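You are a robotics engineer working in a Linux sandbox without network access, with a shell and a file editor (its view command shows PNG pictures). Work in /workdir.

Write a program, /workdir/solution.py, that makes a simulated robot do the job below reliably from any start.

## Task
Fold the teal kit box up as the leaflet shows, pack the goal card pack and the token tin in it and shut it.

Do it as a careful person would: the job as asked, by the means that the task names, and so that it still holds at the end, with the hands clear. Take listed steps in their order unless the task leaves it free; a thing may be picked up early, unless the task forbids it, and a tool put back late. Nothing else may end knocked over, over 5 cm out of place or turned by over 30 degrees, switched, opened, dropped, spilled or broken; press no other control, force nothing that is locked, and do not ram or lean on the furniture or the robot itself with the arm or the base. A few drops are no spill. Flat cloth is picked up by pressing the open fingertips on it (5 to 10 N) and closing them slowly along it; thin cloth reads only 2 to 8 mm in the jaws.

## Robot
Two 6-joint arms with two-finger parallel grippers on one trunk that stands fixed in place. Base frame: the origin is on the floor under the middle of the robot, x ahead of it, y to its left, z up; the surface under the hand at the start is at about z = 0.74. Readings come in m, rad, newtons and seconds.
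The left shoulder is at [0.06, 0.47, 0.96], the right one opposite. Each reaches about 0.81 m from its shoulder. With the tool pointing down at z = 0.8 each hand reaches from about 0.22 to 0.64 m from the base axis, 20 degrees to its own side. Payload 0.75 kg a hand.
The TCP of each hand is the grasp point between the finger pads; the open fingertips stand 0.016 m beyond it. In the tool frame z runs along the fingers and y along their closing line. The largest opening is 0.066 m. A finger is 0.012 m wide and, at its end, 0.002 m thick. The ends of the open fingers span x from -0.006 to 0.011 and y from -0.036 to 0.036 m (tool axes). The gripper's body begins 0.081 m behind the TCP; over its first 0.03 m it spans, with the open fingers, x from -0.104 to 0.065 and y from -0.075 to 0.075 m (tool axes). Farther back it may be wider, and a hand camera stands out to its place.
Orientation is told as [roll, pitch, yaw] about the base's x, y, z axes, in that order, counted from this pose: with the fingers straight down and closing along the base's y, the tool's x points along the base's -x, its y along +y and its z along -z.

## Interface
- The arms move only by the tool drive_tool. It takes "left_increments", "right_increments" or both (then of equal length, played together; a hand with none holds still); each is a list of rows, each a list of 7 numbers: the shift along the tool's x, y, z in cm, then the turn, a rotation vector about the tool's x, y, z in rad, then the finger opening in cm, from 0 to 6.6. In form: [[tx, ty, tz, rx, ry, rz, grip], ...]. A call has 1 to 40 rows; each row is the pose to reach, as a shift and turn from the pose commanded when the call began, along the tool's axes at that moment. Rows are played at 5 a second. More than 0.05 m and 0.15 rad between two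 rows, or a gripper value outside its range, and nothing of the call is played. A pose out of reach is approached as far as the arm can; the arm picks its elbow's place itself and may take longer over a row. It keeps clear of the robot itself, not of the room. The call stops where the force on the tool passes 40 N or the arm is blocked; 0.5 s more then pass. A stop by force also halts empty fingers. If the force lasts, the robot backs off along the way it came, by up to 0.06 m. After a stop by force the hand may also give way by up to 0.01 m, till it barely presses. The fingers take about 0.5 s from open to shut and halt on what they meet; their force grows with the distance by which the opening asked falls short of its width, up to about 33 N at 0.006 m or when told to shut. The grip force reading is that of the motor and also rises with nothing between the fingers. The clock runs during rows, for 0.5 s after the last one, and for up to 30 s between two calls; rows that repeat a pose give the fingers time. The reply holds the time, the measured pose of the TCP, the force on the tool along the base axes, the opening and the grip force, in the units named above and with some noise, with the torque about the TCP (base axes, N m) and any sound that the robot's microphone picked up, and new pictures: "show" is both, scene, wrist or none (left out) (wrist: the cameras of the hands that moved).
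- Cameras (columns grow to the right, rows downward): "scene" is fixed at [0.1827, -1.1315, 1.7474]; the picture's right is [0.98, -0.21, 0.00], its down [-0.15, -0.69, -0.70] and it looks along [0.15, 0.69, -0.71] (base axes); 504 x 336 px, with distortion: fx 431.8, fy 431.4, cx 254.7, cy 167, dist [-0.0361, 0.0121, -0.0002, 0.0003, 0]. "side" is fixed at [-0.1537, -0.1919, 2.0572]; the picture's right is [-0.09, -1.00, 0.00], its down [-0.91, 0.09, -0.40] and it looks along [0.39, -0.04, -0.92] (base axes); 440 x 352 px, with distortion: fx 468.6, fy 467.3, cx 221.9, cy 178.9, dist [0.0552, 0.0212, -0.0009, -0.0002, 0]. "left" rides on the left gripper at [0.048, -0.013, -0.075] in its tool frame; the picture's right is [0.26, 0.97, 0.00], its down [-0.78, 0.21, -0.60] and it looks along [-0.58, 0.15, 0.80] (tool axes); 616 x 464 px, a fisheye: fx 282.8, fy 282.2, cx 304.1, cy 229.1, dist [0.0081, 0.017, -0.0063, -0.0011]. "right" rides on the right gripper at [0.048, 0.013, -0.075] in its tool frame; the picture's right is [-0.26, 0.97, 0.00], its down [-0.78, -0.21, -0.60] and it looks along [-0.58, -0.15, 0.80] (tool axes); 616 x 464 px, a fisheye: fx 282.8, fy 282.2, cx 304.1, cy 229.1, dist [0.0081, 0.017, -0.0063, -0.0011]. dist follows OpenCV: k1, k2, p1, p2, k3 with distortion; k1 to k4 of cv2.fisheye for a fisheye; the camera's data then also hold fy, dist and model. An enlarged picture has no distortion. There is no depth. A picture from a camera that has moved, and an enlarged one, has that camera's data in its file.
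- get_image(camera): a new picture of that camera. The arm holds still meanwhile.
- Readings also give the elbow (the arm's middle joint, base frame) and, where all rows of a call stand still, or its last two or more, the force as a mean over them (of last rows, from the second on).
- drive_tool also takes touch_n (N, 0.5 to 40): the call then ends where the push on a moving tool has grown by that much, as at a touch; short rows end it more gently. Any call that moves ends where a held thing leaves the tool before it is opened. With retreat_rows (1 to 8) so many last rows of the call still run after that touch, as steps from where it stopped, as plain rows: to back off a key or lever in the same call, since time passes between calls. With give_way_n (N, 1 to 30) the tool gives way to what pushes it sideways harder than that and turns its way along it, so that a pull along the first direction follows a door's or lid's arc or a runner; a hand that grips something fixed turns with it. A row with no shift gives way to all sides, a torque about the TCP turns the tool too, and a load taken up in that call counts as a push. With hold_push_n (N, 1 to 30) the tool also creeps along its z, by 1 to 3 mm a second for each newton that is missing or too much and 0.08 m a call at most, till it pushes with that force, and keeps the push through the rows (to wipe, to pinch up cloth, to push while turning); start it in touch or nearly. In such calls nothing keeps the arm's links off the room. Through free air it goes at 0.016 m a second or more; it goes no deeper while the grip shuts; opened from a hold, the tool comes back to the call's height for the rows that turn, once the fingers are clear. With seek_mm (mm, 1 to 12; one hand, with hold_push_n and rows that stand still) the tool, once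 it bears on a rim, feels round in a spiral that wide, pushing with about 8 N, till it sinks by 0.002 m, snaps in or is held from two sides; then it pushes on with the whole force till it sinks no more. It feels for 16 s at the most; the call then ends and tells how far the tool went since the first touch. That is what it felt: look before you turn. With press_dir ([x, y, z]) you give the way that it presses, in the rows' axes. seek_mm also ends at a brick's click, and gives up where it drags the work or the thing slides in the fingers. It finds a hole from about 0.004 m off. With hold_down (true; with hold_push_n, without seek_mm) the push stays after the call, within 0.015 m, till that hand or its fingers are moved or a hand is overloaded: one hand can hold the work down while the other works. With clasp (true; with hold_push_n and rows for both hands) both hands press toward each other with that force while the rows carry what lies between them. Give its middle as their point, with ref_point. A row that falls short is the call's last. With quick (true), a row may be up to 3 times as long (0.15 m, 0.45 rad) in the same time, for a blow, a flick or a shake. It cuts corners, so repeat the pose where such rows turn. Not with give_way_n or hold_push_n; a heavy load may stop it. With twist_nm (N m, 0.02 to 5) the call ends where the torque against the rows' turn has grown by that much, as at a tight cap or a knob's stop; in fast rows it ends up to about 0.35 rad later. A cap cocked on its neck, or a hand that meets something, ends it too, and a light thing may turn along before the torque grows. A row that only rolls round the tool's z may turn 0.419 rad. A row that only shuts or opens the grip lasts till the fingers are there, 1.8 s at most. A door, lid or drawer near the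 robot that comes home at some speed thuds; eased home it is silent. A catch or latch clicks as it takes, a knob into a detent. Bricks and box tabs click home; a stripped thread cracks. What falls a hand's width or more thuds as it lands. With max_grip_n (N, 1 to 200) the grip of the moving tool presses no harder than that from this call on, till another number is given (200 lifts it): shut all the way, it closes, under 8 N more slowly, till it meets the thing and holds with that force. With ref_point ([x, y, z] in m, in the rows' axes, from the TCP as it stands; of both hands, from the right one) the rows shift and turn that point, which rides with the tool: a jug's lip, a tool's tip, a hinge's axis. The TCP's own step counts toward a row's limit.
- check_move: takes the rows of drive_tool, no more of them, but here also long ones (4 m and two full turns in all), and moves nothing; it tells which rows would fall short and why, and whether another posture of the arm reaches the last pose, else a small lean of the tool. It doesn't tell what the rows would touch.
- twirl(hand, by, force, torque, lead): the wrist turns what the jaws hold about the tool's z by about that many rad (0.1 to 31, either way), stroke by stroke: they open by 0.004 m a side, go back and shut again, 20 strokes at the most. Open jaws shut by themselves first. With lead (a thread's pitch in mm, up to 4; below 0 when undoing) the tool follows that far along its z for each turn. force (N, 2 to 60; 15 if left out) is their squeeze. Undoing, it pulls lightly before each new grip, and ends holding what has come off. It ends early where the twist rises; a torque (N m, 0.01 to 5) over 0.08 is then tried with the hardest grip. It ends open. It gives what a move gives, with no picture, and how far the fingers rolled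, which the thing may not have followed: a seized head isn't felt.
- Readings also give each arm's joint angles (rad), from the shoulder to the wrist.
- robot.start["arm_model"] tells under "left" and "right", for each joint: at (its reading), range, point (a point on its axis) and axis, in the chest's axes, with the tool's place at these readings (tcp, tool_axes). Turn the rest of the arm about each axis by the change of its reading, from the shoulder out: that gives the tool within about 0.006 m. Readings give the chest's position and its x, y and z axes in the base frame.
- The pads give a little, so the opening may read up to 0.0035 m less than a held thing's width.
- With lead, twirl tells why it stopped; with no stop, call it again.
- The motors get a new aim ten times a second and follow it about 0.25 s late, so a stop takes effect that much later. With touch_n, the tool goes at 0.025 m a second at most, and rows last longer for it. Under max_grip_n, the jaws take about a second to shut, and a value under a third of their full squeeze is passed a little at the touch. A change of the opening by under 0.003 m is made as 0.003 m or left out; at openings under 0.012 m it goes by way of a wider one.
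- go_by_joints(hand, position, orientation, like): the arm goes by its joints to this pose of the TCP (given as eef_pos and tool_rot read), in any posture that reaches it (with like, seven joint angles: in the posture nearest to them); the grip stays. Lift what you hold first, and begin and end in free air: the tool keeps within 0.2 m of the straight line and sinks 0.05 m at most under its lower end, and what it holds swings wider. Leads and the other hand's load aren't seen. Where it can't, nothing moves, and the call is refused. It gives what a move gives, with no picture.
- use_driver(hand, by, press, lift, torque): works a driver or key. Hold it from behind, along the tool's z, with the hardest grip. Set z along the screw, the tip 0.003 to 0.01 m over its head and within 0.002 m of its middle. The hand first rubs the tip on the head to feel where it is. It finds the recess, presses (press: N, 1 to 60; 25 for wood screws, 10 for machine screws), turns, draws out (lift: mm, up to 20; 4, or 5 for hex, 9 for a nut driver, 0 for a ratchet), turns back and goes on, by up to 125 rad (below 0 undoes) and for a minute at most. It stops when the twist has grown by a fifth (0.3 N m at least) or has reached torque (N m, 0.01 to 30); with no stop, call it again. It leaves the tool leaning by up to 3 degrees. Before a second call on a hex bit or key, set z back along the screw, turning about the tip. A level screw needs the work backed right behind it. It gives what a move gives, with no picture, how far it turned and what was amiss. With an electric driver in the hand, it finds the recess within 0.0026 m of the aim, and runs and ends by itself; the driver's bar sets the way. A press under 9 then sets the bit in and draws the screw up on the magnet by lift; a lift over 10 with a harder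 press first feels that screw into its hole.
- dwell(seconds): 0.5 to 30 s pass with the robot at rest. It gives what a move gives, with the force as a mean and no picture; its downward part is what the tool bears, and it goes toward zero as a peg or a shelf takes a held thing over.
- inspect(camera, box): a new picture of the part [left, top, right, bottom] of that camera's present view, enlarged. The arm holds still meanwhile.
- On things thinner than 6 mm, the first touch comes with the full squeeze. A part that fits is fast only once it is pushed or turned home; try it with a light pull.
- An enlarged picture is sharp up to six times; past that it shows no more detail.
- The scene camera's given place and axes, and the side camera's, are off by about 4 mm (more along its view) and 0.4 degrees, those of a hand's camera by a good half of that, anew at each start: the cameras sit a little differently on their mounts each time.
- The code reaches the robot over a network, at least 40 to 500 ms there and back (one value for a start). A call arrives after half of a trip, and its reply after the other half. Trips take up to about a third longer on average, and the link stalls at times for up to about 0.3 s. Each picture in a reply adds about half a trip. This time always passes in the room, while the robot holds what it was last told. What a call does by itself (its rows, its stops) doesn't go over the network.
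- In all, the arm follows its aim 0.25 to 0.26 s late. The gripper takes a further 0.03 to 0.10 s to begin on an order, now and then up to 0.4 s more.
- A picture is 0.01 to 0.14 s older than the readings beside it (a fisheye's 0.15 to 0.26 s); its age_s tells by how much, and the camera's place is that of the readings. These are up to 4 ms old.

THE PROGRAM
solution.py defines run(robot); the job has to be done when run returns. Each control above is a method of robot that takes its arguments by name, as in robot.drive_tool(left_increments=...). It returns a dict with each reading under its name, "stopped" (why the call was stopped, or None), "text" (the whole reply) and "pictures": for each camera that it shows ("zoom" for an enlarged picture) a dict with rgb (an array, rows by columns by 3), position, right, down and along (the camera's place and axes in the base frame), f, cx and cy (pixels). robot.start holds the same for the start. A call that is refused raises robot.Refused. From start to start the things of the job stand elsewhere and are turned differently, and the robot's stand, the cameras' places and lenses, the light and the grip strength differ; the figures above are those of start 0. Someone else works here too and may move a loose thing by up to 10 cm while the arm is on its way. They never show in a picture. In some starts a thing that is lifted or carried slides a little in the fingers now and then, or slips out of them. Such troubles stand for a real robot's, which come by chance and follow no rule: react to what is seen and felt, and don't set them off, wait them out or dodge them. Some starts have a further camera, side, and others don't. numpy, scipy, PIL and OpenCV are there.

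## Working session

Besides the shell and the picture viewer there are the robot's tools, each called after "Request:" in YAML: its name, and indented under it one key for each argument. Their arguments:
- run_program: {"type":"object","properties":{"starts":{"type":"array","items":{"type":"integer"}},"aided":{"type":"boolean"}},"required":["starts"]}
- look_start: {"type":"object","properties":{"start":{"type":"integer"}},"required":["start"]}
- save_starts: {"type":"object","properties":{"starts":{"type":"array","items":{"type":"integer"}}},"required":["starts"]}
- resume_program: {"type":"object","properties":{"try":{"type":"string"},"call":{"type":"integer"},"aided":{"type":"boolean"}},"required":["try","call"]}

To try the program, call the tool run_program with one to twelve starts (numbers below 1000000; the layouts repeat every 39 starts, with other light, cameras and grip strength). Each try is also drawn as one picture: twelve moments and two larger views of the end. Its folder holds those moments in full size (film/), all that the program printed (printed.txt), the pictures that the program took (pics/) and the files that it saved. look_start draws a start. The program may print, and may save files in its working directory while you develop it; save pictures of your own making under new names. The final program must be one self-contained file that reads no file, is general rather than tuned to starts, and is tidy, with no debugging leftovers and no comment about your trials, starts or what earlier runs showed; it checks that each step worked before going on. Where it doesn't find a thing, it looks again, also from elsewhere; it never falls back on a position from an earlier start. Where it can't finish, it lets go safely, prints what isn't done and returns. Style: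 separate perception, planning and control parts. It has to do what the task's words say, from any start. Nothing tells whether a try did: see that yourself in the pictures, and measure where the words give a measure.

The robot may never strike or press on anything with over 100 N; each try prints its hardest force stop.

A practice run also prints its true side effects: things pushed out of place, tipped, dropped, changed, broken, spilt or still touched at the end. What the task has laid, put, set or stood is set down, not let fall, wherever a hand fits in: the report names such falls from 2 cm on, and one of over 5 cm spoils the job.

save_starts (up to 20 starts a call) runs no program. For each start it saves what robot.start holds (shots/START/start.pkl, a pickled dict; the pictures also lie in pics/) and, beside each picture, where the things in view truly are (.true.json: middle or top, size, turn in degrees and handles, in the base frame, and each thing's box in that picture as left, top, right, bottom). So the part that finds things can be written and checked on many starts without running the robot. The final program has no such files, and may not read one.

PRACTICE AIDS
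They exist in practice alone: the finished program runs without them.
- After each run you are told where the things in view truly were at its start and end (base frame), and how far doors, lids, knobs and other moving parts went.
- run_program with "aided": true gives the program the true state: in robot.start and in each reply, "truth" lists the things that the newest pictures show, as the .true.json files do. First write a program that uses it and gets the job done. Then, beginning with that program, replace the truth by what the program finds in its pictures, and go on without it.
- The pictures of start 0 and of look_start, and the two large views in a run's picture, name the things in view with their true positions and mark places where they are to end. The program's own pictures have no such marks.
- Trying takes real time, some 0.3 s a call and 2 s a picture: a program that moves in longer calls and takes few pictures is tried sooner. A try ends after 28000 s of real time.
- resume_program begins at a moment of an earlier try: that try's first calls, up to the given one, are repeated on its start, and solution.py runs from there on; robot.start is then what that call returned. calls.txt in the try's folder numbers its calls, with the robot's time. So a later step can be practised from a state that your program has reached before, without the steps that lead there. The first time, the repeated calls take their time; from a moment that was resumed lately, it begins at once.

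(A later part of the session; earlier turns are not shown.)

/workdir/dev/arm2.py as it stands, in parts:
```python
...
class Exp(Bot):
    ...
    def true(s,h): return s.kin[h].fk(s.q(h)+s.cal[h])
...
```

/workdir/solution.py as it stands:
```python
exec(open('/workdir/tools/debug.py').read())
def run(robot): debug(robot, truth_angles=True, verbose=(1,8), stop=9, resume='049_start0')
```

```bash
cd /workdir && for f in $(grep -l "front[2-5]" runs/0[0-4]*/solution.py); do d=$(dirname $f); echo "== $d: $(grep -o 'front[2-5]([^)]*)' $f | tr '\n' ' ')"; done; for r in $(grep -l "front[2-5]" runs/0[0-4]*/solution.py | xargs -n1 dirname); do echo "== $r"; cat $r/out.txt 2>/dev/null | cut -c1-170 | tail -16; done | tail -80
```

```text
== runs/030_start0: front2(b) 
== runs/031_start0: front2(b) 
== runs/032_start0: front2(b) 
== runs/033_start0: front2(b) front3(b) 
== runs/034_start0: front4(b) 
== runs/035_start0: front5(b) 
(3, 65, 10) w46 res [0. 0. 0.] l [34.2 27.7  4.6] e[-0.8 -2.3  2.6] F[  7  -5 -20] r [   0.1 -141.5   32.3] e[0.1 5.9 4.7] F[ 5  6 -5] fw=-0.0 wt=3.7 iw=91.1 rfe=73.7 lfe
(20, 70, 15) w46 res [-0.2 -0.8 -1.6] l [33.5 28.1  3.6] e[-1.5 -1.9  1.6] F[  7  -6 -22] r [  -6.5 -123.    38. ] e[-6.5  5.1 -0.2] F[-5 -4  5] fw=0.1 wt=1.0 iw=54.2 rfe
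(40, 70, 17) w46 res [ 0.5 -1.4 -1.4] l [34.3 28.5  3.7] e[-0.7 -1.5  1.7] F[  5  -5 -22] r [  -2.7 -108.7   43.1] e[-2.7 -0.5 -2.9] F[ 3  3 -2] fw=2.8 wt=3.8 iw=74.8 rfe
(58, 70, 20) w46 res [ 0.7 -1.4 -0.3] l [34.6 28.5  3.8] e[-0.4 -1.5  1.8] F[  3  -4 -22] r [  3.6 -95.6  42.3] e[ 3.6 -6.7 -4.3] F[ 6  7 -3] fw=3.7 wt=6.9 iw=97.4 rfe=73
(70, 70, 24) w46 res [ 0.4 -0.8  1. ] l [33.8 27.9  3.8] e[-1.2 -2.1  1.8] F[  5  -5 -20] r [  3.6 -83.9  38. ] e[ 3.6 -8.5 -5.3] F[ 6  9 -3] fw=5.7 wt=9.5 iw=118.6 rfe=7
(78, 72, 32) w41 res [0. 0. 0.] l [34.5 28.9  3.6] e[-0.5 -1.1  1.6] F[  4  -3 -20] r [  5.  -75.3  31.1] e[  5.  -10.3  -5.9] F[ 6  9 -4] fw=4.3 wt=9.7 iw=139.4 rfe=78.2
(83, 74, 42) w34 res [-0.1  1.5  1.3] l [34.6 27.5  4.6] e[-0.4 -2.5  2.6] F[  1  -3 -25] r [-10.4 -51.9  31.3] e[-10.4   8.   -1. ] F[ 5  5 -2] fw=0.7 wt=0.0 iw=72.0 rfe
(86, 76, 54) w31 res [0.5 0.3 2.2] l [34.1 28.1  4.1] e[-0.9 -1.9  2.1] F[  6  -7 -22] r [ -4.  -53.   28.8] e[-4.   6.6  1.9] F[ 5  6 -2] fw=0.7 wt=0.0 iw=70.4 rfe=74.1 
(88, 80, 64) w26 res [ 0.4 -0.8  2.1] l [34.6 27.5  4.6] e[-0.4 -2.5  2.6] F[  7  -7 -22] r [ -5.1 -51.6  25.1] e[-5.1  9.3  2.6] F[ 5  6 -2] fw=0.7 wt=0.0 iw=70.4 rfe=74
(89, 84, 74) w20 res [ 0.2 -2.3  1.9] l [34.6 27.5  4.6] e[-0.4 -2.5  2.6] F[  6  -5 -21] r [ -6.2 -53.1  21.7] e[-6.2 10.3  2.3] F[ 6  7 -1] fw=0.7 wt=0.0 iw=70.4 rfe=74
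(90, 86, 83) w14 res [-0.  -2.8  1.2] l [34.3 27.8  3.6] e[-0.7 -2.2  1.6] F[  8  -8 -21] r [-10.6 -52.3  20.1] e[-10.6  13.3   2.4] F[ 6  8 -1] fw=0.7 wt=0.0 iw=70.4 rfe
squeezed 0.0 21.9 l [34.2 27.7  3.8] e[-0.8 -2.3  1.8] F[  7  -7 -22] r [-11.1 -53.2  19. ] e[-11.1  14.    2.6] F[ -7 -10   4] fw=0.7 wt=0.0 iw=70.4 rfe=74.1 lfe=74.5 rs
open l [34.3 28.   3.7] e[-0.7 -2.   1.7] F[  5  -3 -20] r [  0.7 -65.1  18.3] e[0.7 2.1 1.9] F[-7 -8  4] fw=0.7 wt=0.0 iw=70.4 rfe=74.1 lfe=74.5 rs=80.7 box 3 -3 1 y3 t0
done l [34.2 28.4 81.3] e[-0.8 -1.6 -0.7] F[0 1 5] r [  1.4 -65.6  99.5] e[1.4 1.7 3. ] F[-3 -5  3] fw=0.7 wt=0.0 iw=70.4 rfe=74.1 lfe=74.5 rs=80.7 box 3 -3 2 y3 t0
mark f2 291.2 wall 72
== runs/032_start0
up 60 w66 res [-0.3 -0.8  1. ] l [35.1 29.9  4.8] e[ 0.1 -0.1  2.8] F[  2  -1 -22] r [ -1.  -89.4  23.4] e[-1.  -1.1 -2.9] F[ 0  4 11] fw=45.4 wt=1.3 iw=54.0 rfe=75.7 lfe
up 75 w66 res [-0.4 -0.9  2. ] l [35.1 30.4  4.7] e[0.1 0.4 2.7] F[  0  -1 -24] r [ -1.6 -79.4  29. ] e[-1.6  1.9 -0.8] F[-2  4 10] fw=69.1 wt=1.3 iw=54.0 rfe=82.8 lfe=83
up 88 w66 res [-0.6 -1.6  2.5] l [33.9 30.2  3.6] e[-1.1  0.2  1.6] F[ -2   0 -22] r [ -2.5 -70.   34.7] e[-2.5  4.6  3.5] F[ 3  7 -1] fw=90.0 wt=1.3 iw=54.0 rfe=89.6 lfe
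over w58 res [0. 0. 0.] l [34.7 30.8  3.6] e[-0.3  0.8  1.6] F[  1  -3 -22] r [ -3.4 -54.9  59. ] e[-3.4  4.7  3.4] F[-1  4 -4] fw=92.9 wt=1.2 iw=54.0 rfe=100.3 lfe=101.6
(0, 60, 30) w42 res [ 0.2 -0.6 -0.7] l [35.1 30.7  3.6] e[0.1 0.7 1.6] F[ -1   0 -23] r [ -1.  -58.6  49.5] e[-1.   2.8  1.8] F[0 1 5] fw=89.3 wt=1.2 iw=55.4 rfe=89.4 lfe
(3, 75, 30) w38 res [ 0.1 -1.2 -0.9] l [34.4 30.4  3.4] e[-0.6  0.4  1.4] F[  1   0 -22] r [  0.1 -60.7  44.8] e[ 0.1 -1.1  0.8] F[0 0 1] fw=88.1 wt=3.8 iw=71.4 rfe=89.1 
(6, 90, 29) w35 res [ 0.6 -0.4 -1.7] l [34.4 30.   3.6] e[-0.6  0.   1.6] F[  3  -1 -20] r [  0.1 -58.4  41.5] e[0.1 0.5 2.1] F[  5   5 -11] fw=90.9 wt=4.8 iw=80.4 rfe=95
(9, 105, 27) w31 res [0. 0. 0.] l [34.5 30.2  3.5] e[-0.5  0.2  1.5] F[  3  -1 -21] r [  0.3 -56.7  42. ] e[0.3 2.9 7.6] F[  9  12 -16] fw=91.3 wt=7.8 iw=83.6 rfe=96.0 lf
(14, 118, 25) w28 res [ 0.6  0.8 -2.8] l [35.2 30.5  3.4] e[0.2 0.5 1.4] F[  3  -4 -22] r [  0.9 -56.8  41.6] e[ 0.9  4.6 11.8] F[ 10  17 -21] fw=91.2 wt=7.1 iw=89.7 rfe=
(25, 125, 23) w26 res [ 0.5  0.7 -2.9] l [35.2 30.5  3.4] e[0.2 0.5 1.4] F[  0  -3 -22] r [  0.5 -57.6  39.9] e[ 0.5  6.2 14. ] F[ 10  22 -23] fw=90.8 wt=3.0 iw=101.3 rfe
(45, 120, 21) w24 res [ 0.5  0.6 -2.9] l [35.3 31.3  3.1] e[0.3 1.3 1.1] F[  0  -4 -23] r [  1.4 -58.2  39.1] e[ 1.4  7.7 16.4] F[ 13  25 -25] fw=90.7 wt=4.5 iw=105.4 rfe
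squeezed 21.8 17.6 l [35.2 31.1  3.2] e[0.2 1.1 1.2] F[  0  -4 -23] r [  1.3 -59.1  38.4] e[ 1.3  8.9 20.4] F[  9  15 -23] fw=90.7 wt=14.2 iw=107.3 rfe=91.2 lfe=91.1 rs=8
pushed l [35.2 31.1  3.2] e[0.2 1.1 1.2] F[  0  -4 -22] r [  1.5 -60.4  37.2] e[ 1.5  7.6 19.2] F[  3   4 -27] fw=90.7 wt=12.9 iw=112.9 rfe=90.8 lfe=90.8 rs=82.2 box 0 2 
open l [35.2 30.5  3.4] e[0.2 0.5 1.4] F[  2   0 -23] r [  0.9 -58.2  29.1] e[ 0.9  9.8 11.1] F[-1 -2 -9] fw=90.5 wt=13.3 iw=117.2 rfe=90.5 lfe=90.5 rs=83.3 box 0 2 1 y2 
done l [35.7 28.3 82.9] e[ 0.7 -1.7  0.9] F[-1  1  6] r [  1.2 -65.9 100.4] e[1.2 2.1 2.4] F[-5 -7  2] fw=50.3 wt=1.3 iw=66.0 rfe=79.4 lfe=80.8 rs=80.6 box 1 11 2 y2 t0
mark f2 298.3 wall 54
== runs/033_start0
over w58 res [0. 0. 0.] l [34.9 29.3  4.2] e[-0.1 -0.7  2.2] F[  2  -4 -22] r [ -2.  -54.2  59.8] e[-2.   4.   3.3] F[-1  4 -3] fw=93.6 wt=1.3 iw=54.0 rfe=103.4 lfe=105.0
(0, 60, 30) w46 res [ 0.1 -0.6 -0.6] l [34.4 29.2  4.3] e[-0.6 -0.8  2.3] F[ -1   0 -23] r [ -1.  -57.6  49.5] e[-1.   2.5  1.1] F[-1  3  5] fw=89.7 wt=1.3 iw=55.5 rfe=89
(3, 75, 30) w42 res [-0.1 -1.3 -0.5] l [33.9 29.8  3.7] e[-1.1 -0.2  1.7] F[  1   0 -23] r [ -1.  -57.8  46.5] e[-1.   0.3  2.2] F[-1  1  2] fw=89.7 wt=2.9 iw=68.3 rfe=89
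mark f2 285.3 wall 27
40 w31.0 f12.0 l [34.5 29.6  4.1] e[-0.5 -0.4  2.1] F[ -1   2 -21] r [  0.1 -57.   42.6] e[0.1 2.  2.6] F[  7  10 -13] fw=90.0 wt=3.0 iw=86.9 rfe=89.6 lfe=89.6 rs=76.1 ls
34 w29.5 f2.5 l [34.4 30.   3.6] e[-0.6  0.   1.6] F[ -2   3 -21] r [  0.1 -56.2  41.3] e[0.1 2.8 7.3] F[  8  10 -18] fw=90.9 wt=8.1 iw=90.3 rfe=91.4 lfe=91.4 rs=77.7 ls=
28 w27.7 f0.9 l [34.5 30.2  3.5] e[-0.5  0.2  1.5] F[ -1   4 -21] r [  0.3 -57.1  40. ] e[ 0.3  2.9 12. ] F[ 10  12 -22] fw=90.8 wt=10.7 iw=95.0 rfe=91.4 lfe=91.4 rs=78.9
22 w26.6 f3.1 l [34.5 30.2  3.5] e[-0.5  0.2  1.5] F[ -1   3 -22] r [  1.1 -56.8  37.8] e[ 1.1  5.2 15.8] F[  8  11 -25] fw=90.8 wt=13.9 iw=101.4 rfe=91.4 lfe=91.4 rs=80.
17 w26.8 f4.2 l [34.5 30.2  3.5] e[-0.5  0.2  1.5] F[ -1   3 -22] r [  1.4 -57.   34.7] e[ 1.4  8.  17.7] F[  9  13 -26] fw=90.8 wt=16.3 iw=104.9 rfe=91.4 lfe=91.4 rs=81.
13 w27.1 f4.3 l [34.7 30.2  3.5] e[-0.3  0.2  1.5] F[ -1   3 -21] r [  1.6 -56.5  32.4] e[ 1.6 11.5 19.4] F[  7  11 -26] fw=90.7 wt=20.1 iw=107.6 rfe=91.4 lfe=91.4 rs=82.
mark f3 294.5 wall 43
squeeze 10 w24.0 f8.3 l [34.7 30.2  3.5] e[-0.3  0.2  1.5] F[ -1   2 -22] r [  1.4 -58.2  26.9] e[ 1.4  9.8 13.9] F[  4   6 -21] fw=90.6 wt=28.0 iw=112.4 rfe=91.3 lfe=91.
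squeeze 20 w18.7 f17.0 l [34.7 30.2  3.5] e[-0.3  0.2  1.5] F[ -1   2 -22] r [  0.8 -61.6  21.7] e[0.8 6.4 8.7] F[  3   3 -19] fw=89.5 wt=37.6 iw=117.4 rfe=89.5 lfe=89.5 
open w30.6 f0.6 l [35.  29.9  4.5] e[-0.  -0.1  2.5] F[ -1   2 -22] r [  0.  -62.3  17.3] e[0.  5.7 4.3] F[ 0 -1 -4] fw=89.0 wt=36.4 iw=115.7 rfe=89.4 lfe=89.4 rs=86.8 ls
done w30.4 f0.2 l [36.2 30.5 81.5] e[ 1.2  0.5 -0.5] F[0 1 4] r [  0.6 -67.7  94.2] e[0.6 0.3 1.2] F[-2 -2  5] fw=50.5 wt=19.8 iw=66.8 rfe=79.5 lfe=80.9 rs=80.6 ls=82.4 b
mark f4 303.1 wall 58
== runs/034_start0
resume 294.5 294.5
squeeze 20 w24.0 f18.6 l [34.7 30.2  3.5] e[-0.3  0.2  1.5] F[ -1   3 -21] r [  1.9 -58.3  28.3] e[ 1.9  9.7 15.3] F[  4   4 -23] fw=90.3 wt=22.8 iw=115.0 rfe=90.5 lfe=90
ease w30.8 f3.8 l [35.  29.9  4.5] e[-0.  -0.1  2.5] F[ -1   3 -21] r [ -8.  -56.3  11. ] e[-8.  11.7 -2. ] F[ 2  0 -5] fw=89.5 wt=25.3 iw=117.8 rfe=89.5 lfe=89.5 rs=84.6
squeeze 25 w19.1 f19.2 l [34.6 29.5  4.5] e[-0.4 -0.5  2.5] F[ -1   3 -20] r [ -8.7 -61.7   3.9] e[-8.7  6.3 -9.1] F[-1 -3  0] fw=90.4 wt=36.3 iw=125.0 rfe=89.8 lfe=89.8 
ease w25.7 f1.6 l [34.6 29.5  4.5] e[-0.4 -0.5  2.5] F[ -1   2 -21] r [ -8.7 -61.7   3.9] e[-8.7  6.3 -9.1] F[-1 -3 -2] fw=90.3 wt=32.5 iw=124.1 rfe=89.7 lfe=89.7 rs=86.5
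squeeze 33 w9.7 f32.5 l [34.6 29.5  4.5] e[-0.4 -0.5  2.5] F[  0   2 -21] r [ -8.3 -67.2   1.6] e[ -8.3   0.8 -11.4] F[ 1  2 -5] fw=90.7 wt=54.2 iw=122.9 rfe=90.0 lfe=90.
ease w16.3 f0.6 l [34.  30.1  4. ] e[-1.   0.1  2. ] F[  0   3 -21] r [ -9.3 -66.    1.6] e[ -9.3   2.  -11.4] F[ 1  0 -2] fw=90.4 wt=49.6 iw=120.9 rfe=89.8 lfe=89.8 rs=8
squeeze 33 w8.1 f32.7 l [34.1 30.3  3.9] e[-0.9  0.3  1.9] F[  0   2 -22] r [ -9.  -68.1   1.1] e[ -9.   -0.1 -11.9] F[ 0  0 -7] fw=90.6 wt=58.0 iw=121.2 rfe=89.9 lfe=89.
ease w14.3 f0.9 l [34.1 30.3  3.9] e[-0.9  0.3  1.9] F[  1   2 -22] r [ -8.8 -66.1   1.6] e[ -8.8   1.9 -11.4] F[ 2  3 -2] fw=90.3 wt=52.3 iw=120.0 rfe=89.8 lfe=89.8 rs=8
squeeze w8.1 f33.2 l [34.5 30.6  3.9] e[-0.5  0.6  1.9] F[  1   2 -22] r [ -9.5 -67.2   1.1] e[ -9.5   0.8 -11.9] F[ 1  1 -3] fw=90.6 wt=58.0 iw=121.2 rfe=89.9 lfe=89.9 r
mark f5 310.1 wall 23
down w8.1 f32.9 l [34.5 30.6  3.9] e[-0.5  0.6  1.9] F[ -1   4 -21] r [ -9.5 -67.2   1.1] e[ -9.5   0.8 -11.9] F[ -3  -5 -14] fw=90.6 wt=58.3 iw=121.0 rfe=89.9 lfe=89.9 r
open w30.6 f1.2 l [34.5 30.6  3.9] e[-0.5  0.6  1.9] F[  0   2 -21] r [ -7.5 -65.9   3.4] e[-7.5  2.1 -9.6] F[2 0 3] fw=89.0 wt=47.3 iw=112.9 rfe=89.5 lfe=89.5 rs=87.4 ls
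done w30.1 f0.1 l [35.5 29.5 81.5] e[ 0.5 -0.5 -0.5] F[1 0 5] r [ -0.  -68.   94.3] e[-0.  -0.   1.3] F[-2 -3  4] fw=50.6 wt=31.4 iw=72.5 rfe=79.5 lfe=80.9 rs=80.6 ls=82.
mark f6 316.1 wall 34
== runs/035_start0
resume 310.1 310.1
leant w8.4 f23.5 l [-67.6  98.5  93.6] e[ 0.4 -1.5 -1.4] F[ 1 -4 -1] r [ -8.6 -68.8   3.4] e[ 0.4 -0.8 -2.6] F[-5 -5 -1] fw=90.6 wt=58.6 iw=120.7 rfe=89.9 lfe=89.9 rs=87.
above w8.4 f23.7 l [-69.8 -64.6  49.7] e[-1.8  3.4 -4.3] F[ 2 -6 -3] r [ -8.9 -68.5   3.5] e[ 0.1 -0.5 -2.5] F[-4 -4 -1] fw=90.6 wt=59.0 iw=120.4 rfe=89.9? lfe=89.9 rs=87
6 w8.4 f22.8 l [-69.8 -66.2  46.8] e[-1.8  1.8 -0.2] F[  1  -7 -14] r [ -9.  -68.5   3.2] e[ 0.  -0.5 -2.8] F[-2 -4 -2] fw=90.6 wt=59.4 iw=120.0 rfe=89.9? lfe=90.0 rs=87.
grip 12 w8.4 f23.0 l [-69.4 -65.9  46.3] e[-1.4  2.1 -0.7] F[  1  -8 -12] r [ -8.1 -69.2   3.2] e[ 0.9 -1.2 -2.8] F[-4 -3 -2] fw=90.6 wt=59.7 iw=119.7 rfe=89.9? lfe=90.0 
12 w8.4 f23.0 l [-69.3 -66.6  46.7] e[-1.3  1.4  1.7] F[  0  -4 -21] r [ -8.1 -69.2   3.2] e[ 0.9 -1.2 -2.8] F[-2 -4 -2] fw=90.6 wt=59.9 iw=119.5 rfe=89.9? lfe=90.0 rs=87
ease w12.3 f0.1 l [-69.5 -66.2  46.2] e[-1.5  1.8  1.2] F[ -2  -3 -19] r [-10.  -68.    3.2] e[-1.  -0.  -2.8] F[ 3  4 -1] fw=89.7 wt=70.7 iw=106.4 rfe=89.9? lfe=89.6 rs=
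grip 20 w8.4 f23.5 l [-68.8 -66.   46. ] e[-0.8  2.   1. ] F[ -1  -2 -20] r [ -9.8 -69.4   2.9] e[-0.8 -1.4 -3.1] F[-8 -8 -6] fw=89.9 wt=71.9 iw=108.3 rfe=89.9? lfe=89.6 
!! 330.6 None ["left hand out of reach, approached as far as the arm can: row 1 (row 1: the arm would meet the robot's body; short by 0.004 m and 0.017 rad)"]
20 w8.4 f23.3 l [-69.3 -66.3  46.1] e[-1.3  1.7  1.1] F[ -1  -4 -24] r [ -9.2 -68.8   3.8] e[-0.2 -0.8 -2.2] F[-8 -8 -4] fw=89.9 wt=72.1 iw=108.2 rfe=89.9? lfe=89.6 rs=88
open w30.4 f0.1 l [-69.2 -65.6  44.6] e[-1.2  2.4 -0.4] F[  0  -3 -21] r [ -9.4 -69.6   4.5] e[-0.4 -1.6 -1.5] F[ 6  7 -2] fw=89.4 wt=81.0 iw=98.0 rfe=89.9? lfe=89.5 rs=8
off w30.4 f0.1 l [-63.5  36.4 108.4] e[ 4.5 -3.6  8.4] F[-2  8  3] r [ -9.5 -69.7   3.7] e[-0.5 -1.7 -2.3] F[6 7 0] fw=89.4 wt=80.9 iw=98.0 rfe=89.9? lfe=89.5 rs=88.6 ls=
done w30.4 f0.1 l [-63.7  36.4 108.7] e[ 4.3 -3.6  8.7] F[-2  8  2] r [ -7.1 -67.9  91.6] e[1.9 0.1 1.6] F[-4 -5  4] fw=89.4 wt=80.9 iw=98.0 rfe=89.9? lfe=89.5 rs=88.6 ls
mark f7 337.5 wall 43
```

```bash
cd /workdir && grep -rn -i "click\|heard" runs/03[3-6]*/out.txt runs/03[3-6]*/printed.txt runs/03[3-6]*/calls.txt dev/arm2.py 2>/dev/null | cut -c1-220 | head; sed -n '/^resume/,$p' runs/035*/out.txt | cut -c1-30,150-260; cat runs/035*/calls.txt | tail -32 | tr '\n' ';'; ls pics view | head -40
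```

```text
dev/arm2.py:79:            ex=[l for l in r['text'].split('\n') if (':' not in l[:45] or l.startswith('stopped') or 'heard' in l) and 'allow a turn' not in l and l]
resume 310.1 310.1
leant w8.4 f23.5 l [-67.6  98.=89.9 lfe=89.9 rs=87.6 ls=87.6 box 0 1 2 y3 t0
above w8.4 f23.7 l [-69.8 -64.=89.9? lfe=89.9 rs=87.6 ls=87.6 box 0 1 2 y3 t0
6 w8.4 f22.8 l [-69.8 -66.2  489.9? lfe=90.0 rs=87.7 ls=87.7 box 0 1 2 y3 t1
grip 12 w8.4 f23.0 l [-69.4 -67 rfe=89.9? lfe=90.0 rs=87.7 ls=87.7 box 0 1 2 y3 t1
12 w8.4 f23.0 l [-69.3 -66.6  =89.9? lfe=90.0 rs=87.7 ls=87.7 box 0 0 2 y3 t1
ease w12.3 f0.1 l [-69.5 -66.2fe=89.9? lfe=89.6 rs=88.2 ls=88.2 box 0 0 2 y3 t0
grip 20 w8.4 f23.5 l [-68.8 -63 rfe=89.9? lfe=89.6 rs=88.3 ls=88.3 box -1 0 2 y3 t0
!! 330.6 None ["left hand out 17 rad)"]
20 w8.4 f23.3 l [-69.3 -66.3  =89.9? lfe=89.6 rs=88.3 ls=88.3 box -1 0 2 y3 t0
open w30.4 f0.1 l [-69.2 -65.6e=89.9? lfe=89.5 rs=88.6 ls=88.6 box -1 1 2 y3 t0
off w30.4 f0.1 l [-63.5  36.4  lfe=89.5 rs=88.6 ls=88.6 box -1 -1 2 y4 t0
done w30.4 f0.1 l [-63.7  36.4? lfe=89.5 rs=88.6 ls=88.6 box -1 -1 2 y4 t0
mark f7 337.5 wall 43
130 288.9 s drive_tool;131 290.3 s drive_tool;132 292.2 s drive_tool;133 293.3 s drive_tool;134 294.5 s drive_tool;135 296.4 s drive_tool;136 297.5 s drive_tool;137 300.0 s drive_tool;138 301.4 s drive_tool;139 303.3 s drive_tool;140 304.7 s drive_tool;141 306.7 s drive_tool;142 308.0 s drive_tool;143 308.1 s get_image;144 310.1 s drive_tool;145 314.7 s drive_tool;146 316.4 s drive_tool;147 317.9 s drive_tool;148 319.7 s drive_tool;149 322.7 s drive_tool;150 322.7 s get_image;151 324.4 s drive_tool;152 325.9 s drive_tool;153 326.7 s drive_tool;154 328.1 s drive_tool;155 329.8 s drive_tool;156 330.6 s drive_tool;157 330.6 s get_image;158 332.3 s drive_tool;159 335.4 s drive_tool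;160 337.5 s drive_tool;161 337.6 s get_image;pics:

view:
a.png
b.png
m.png
m2.png
m31.png
m32.png
m34.png
m35.png
m36.png
s0.png
```

```bash
cd /workdir && sed -n 76,84p dev/arm2.py | cut -c1-250; grep -rn -i "click" runs/*/out.txt runs/*/printed.txt 2>/dev/null | cut -c1-200 | head; cat runs/035*/printed.txt | head -5 | cut -c1-300; ls start0/pics shots/0/pics; python3 - <<'EOF'
import json,glob
for t in json.load(open(glob.glob('/workdir/shots/0/pics/*side*.true.json')[0]))['things']:
    if 'wall' in t['name'] or 'inside' in t['name'] or t['name']=='teal kit box': print({k:v for k,v in t.items() if k!='box'})
EOF
```

```text
        if sing is not None: print('   CLEAR singular',s.last['t'],sing)
        for i in range(0,n,40):
            r=s.rows({h:c[i:i+40] for h,c in C.items()},**(kw if i+40>=n else {}))
            ex=[l for l in r['text'].split('\n') if (':' not in l[:45] or l.startswith('stopped') or 'heard' in l) and 'allow a turn' not in l and l]
            if r['stopped'] or ex: print('!!',r['t'],str(r['stopped'])[:70],str(ex)[:150])
            if r['stopped']: raise SystemExit
        return r
    def check(s,paths,n):
        m={}
shots/0/pics:
000_left.json
000_left.png
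000_left.true.json
000_right.json
000_right.png
000_right.true.json
000_scene.json
000_scene.png
000_scene.true.json
000_side.json
000_side.png
000_side.true.json

start0/pics:
000_left.json
000_left.png
000_right.json
000_right.png
000_scene.json
000_scene.png
000_side.json
000_side.png
{'name': 'teal kit box', 'centre': [0.326, -0.105, 0.741], 'size': [0.168, 0.143, 0.003], 'yaw': -3.0, 'tilt': 0, 'foot_top_z': [0.74, 0.743]}
{'name': 'teal kit box inside', 'top': [0.326, -0.103, 0.743], 'size': [0.141, 0.106], 'yaw': -3.0}
{'name': 'teal kit box inner wall', 'centre': [0.319, -0.247, 0.741], 'handles': [[0.318, -0.26, 0.741]], 'moves': 'turns', 'axis': [-1.0, 0.05, 0.0], 'pivot': [0.32, -0.226, 0.741], 'now': 0.0, 'shut_open': [90.0, 0.0]}
{'name': 'teal kit box wall top', 'centre': [0.32, -0.223, 0.741], 'moves': 'turns', 'axis': [-1.0, 0.05, 0.0], 'pivot': [0.32, -0.219, 0.741], 'now': -0.0, 'shut_open': [90.0, 0.0]}
{'name': 'teal kit box front wall', 'centre': [0.321, -0.198, 0.741], 'moves': 'turns', 'axis': [-1.0, 0.05, 0.0], 'pivot': [0.322, -0.176, 0.741], 'now': -0.0, 'shut_open': [90.0, 0.0]}
{'name': 'teal kit box back wall', 'centre': [0.331, -0.012, 0.741], 'moves': 'turns', 'axis': [1.0, -0.05, 0.0], 'pivot': [0.33, -0.033, 0.741], 'now': -0.0, 'shut_open': [90.0, 0.0]}
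```

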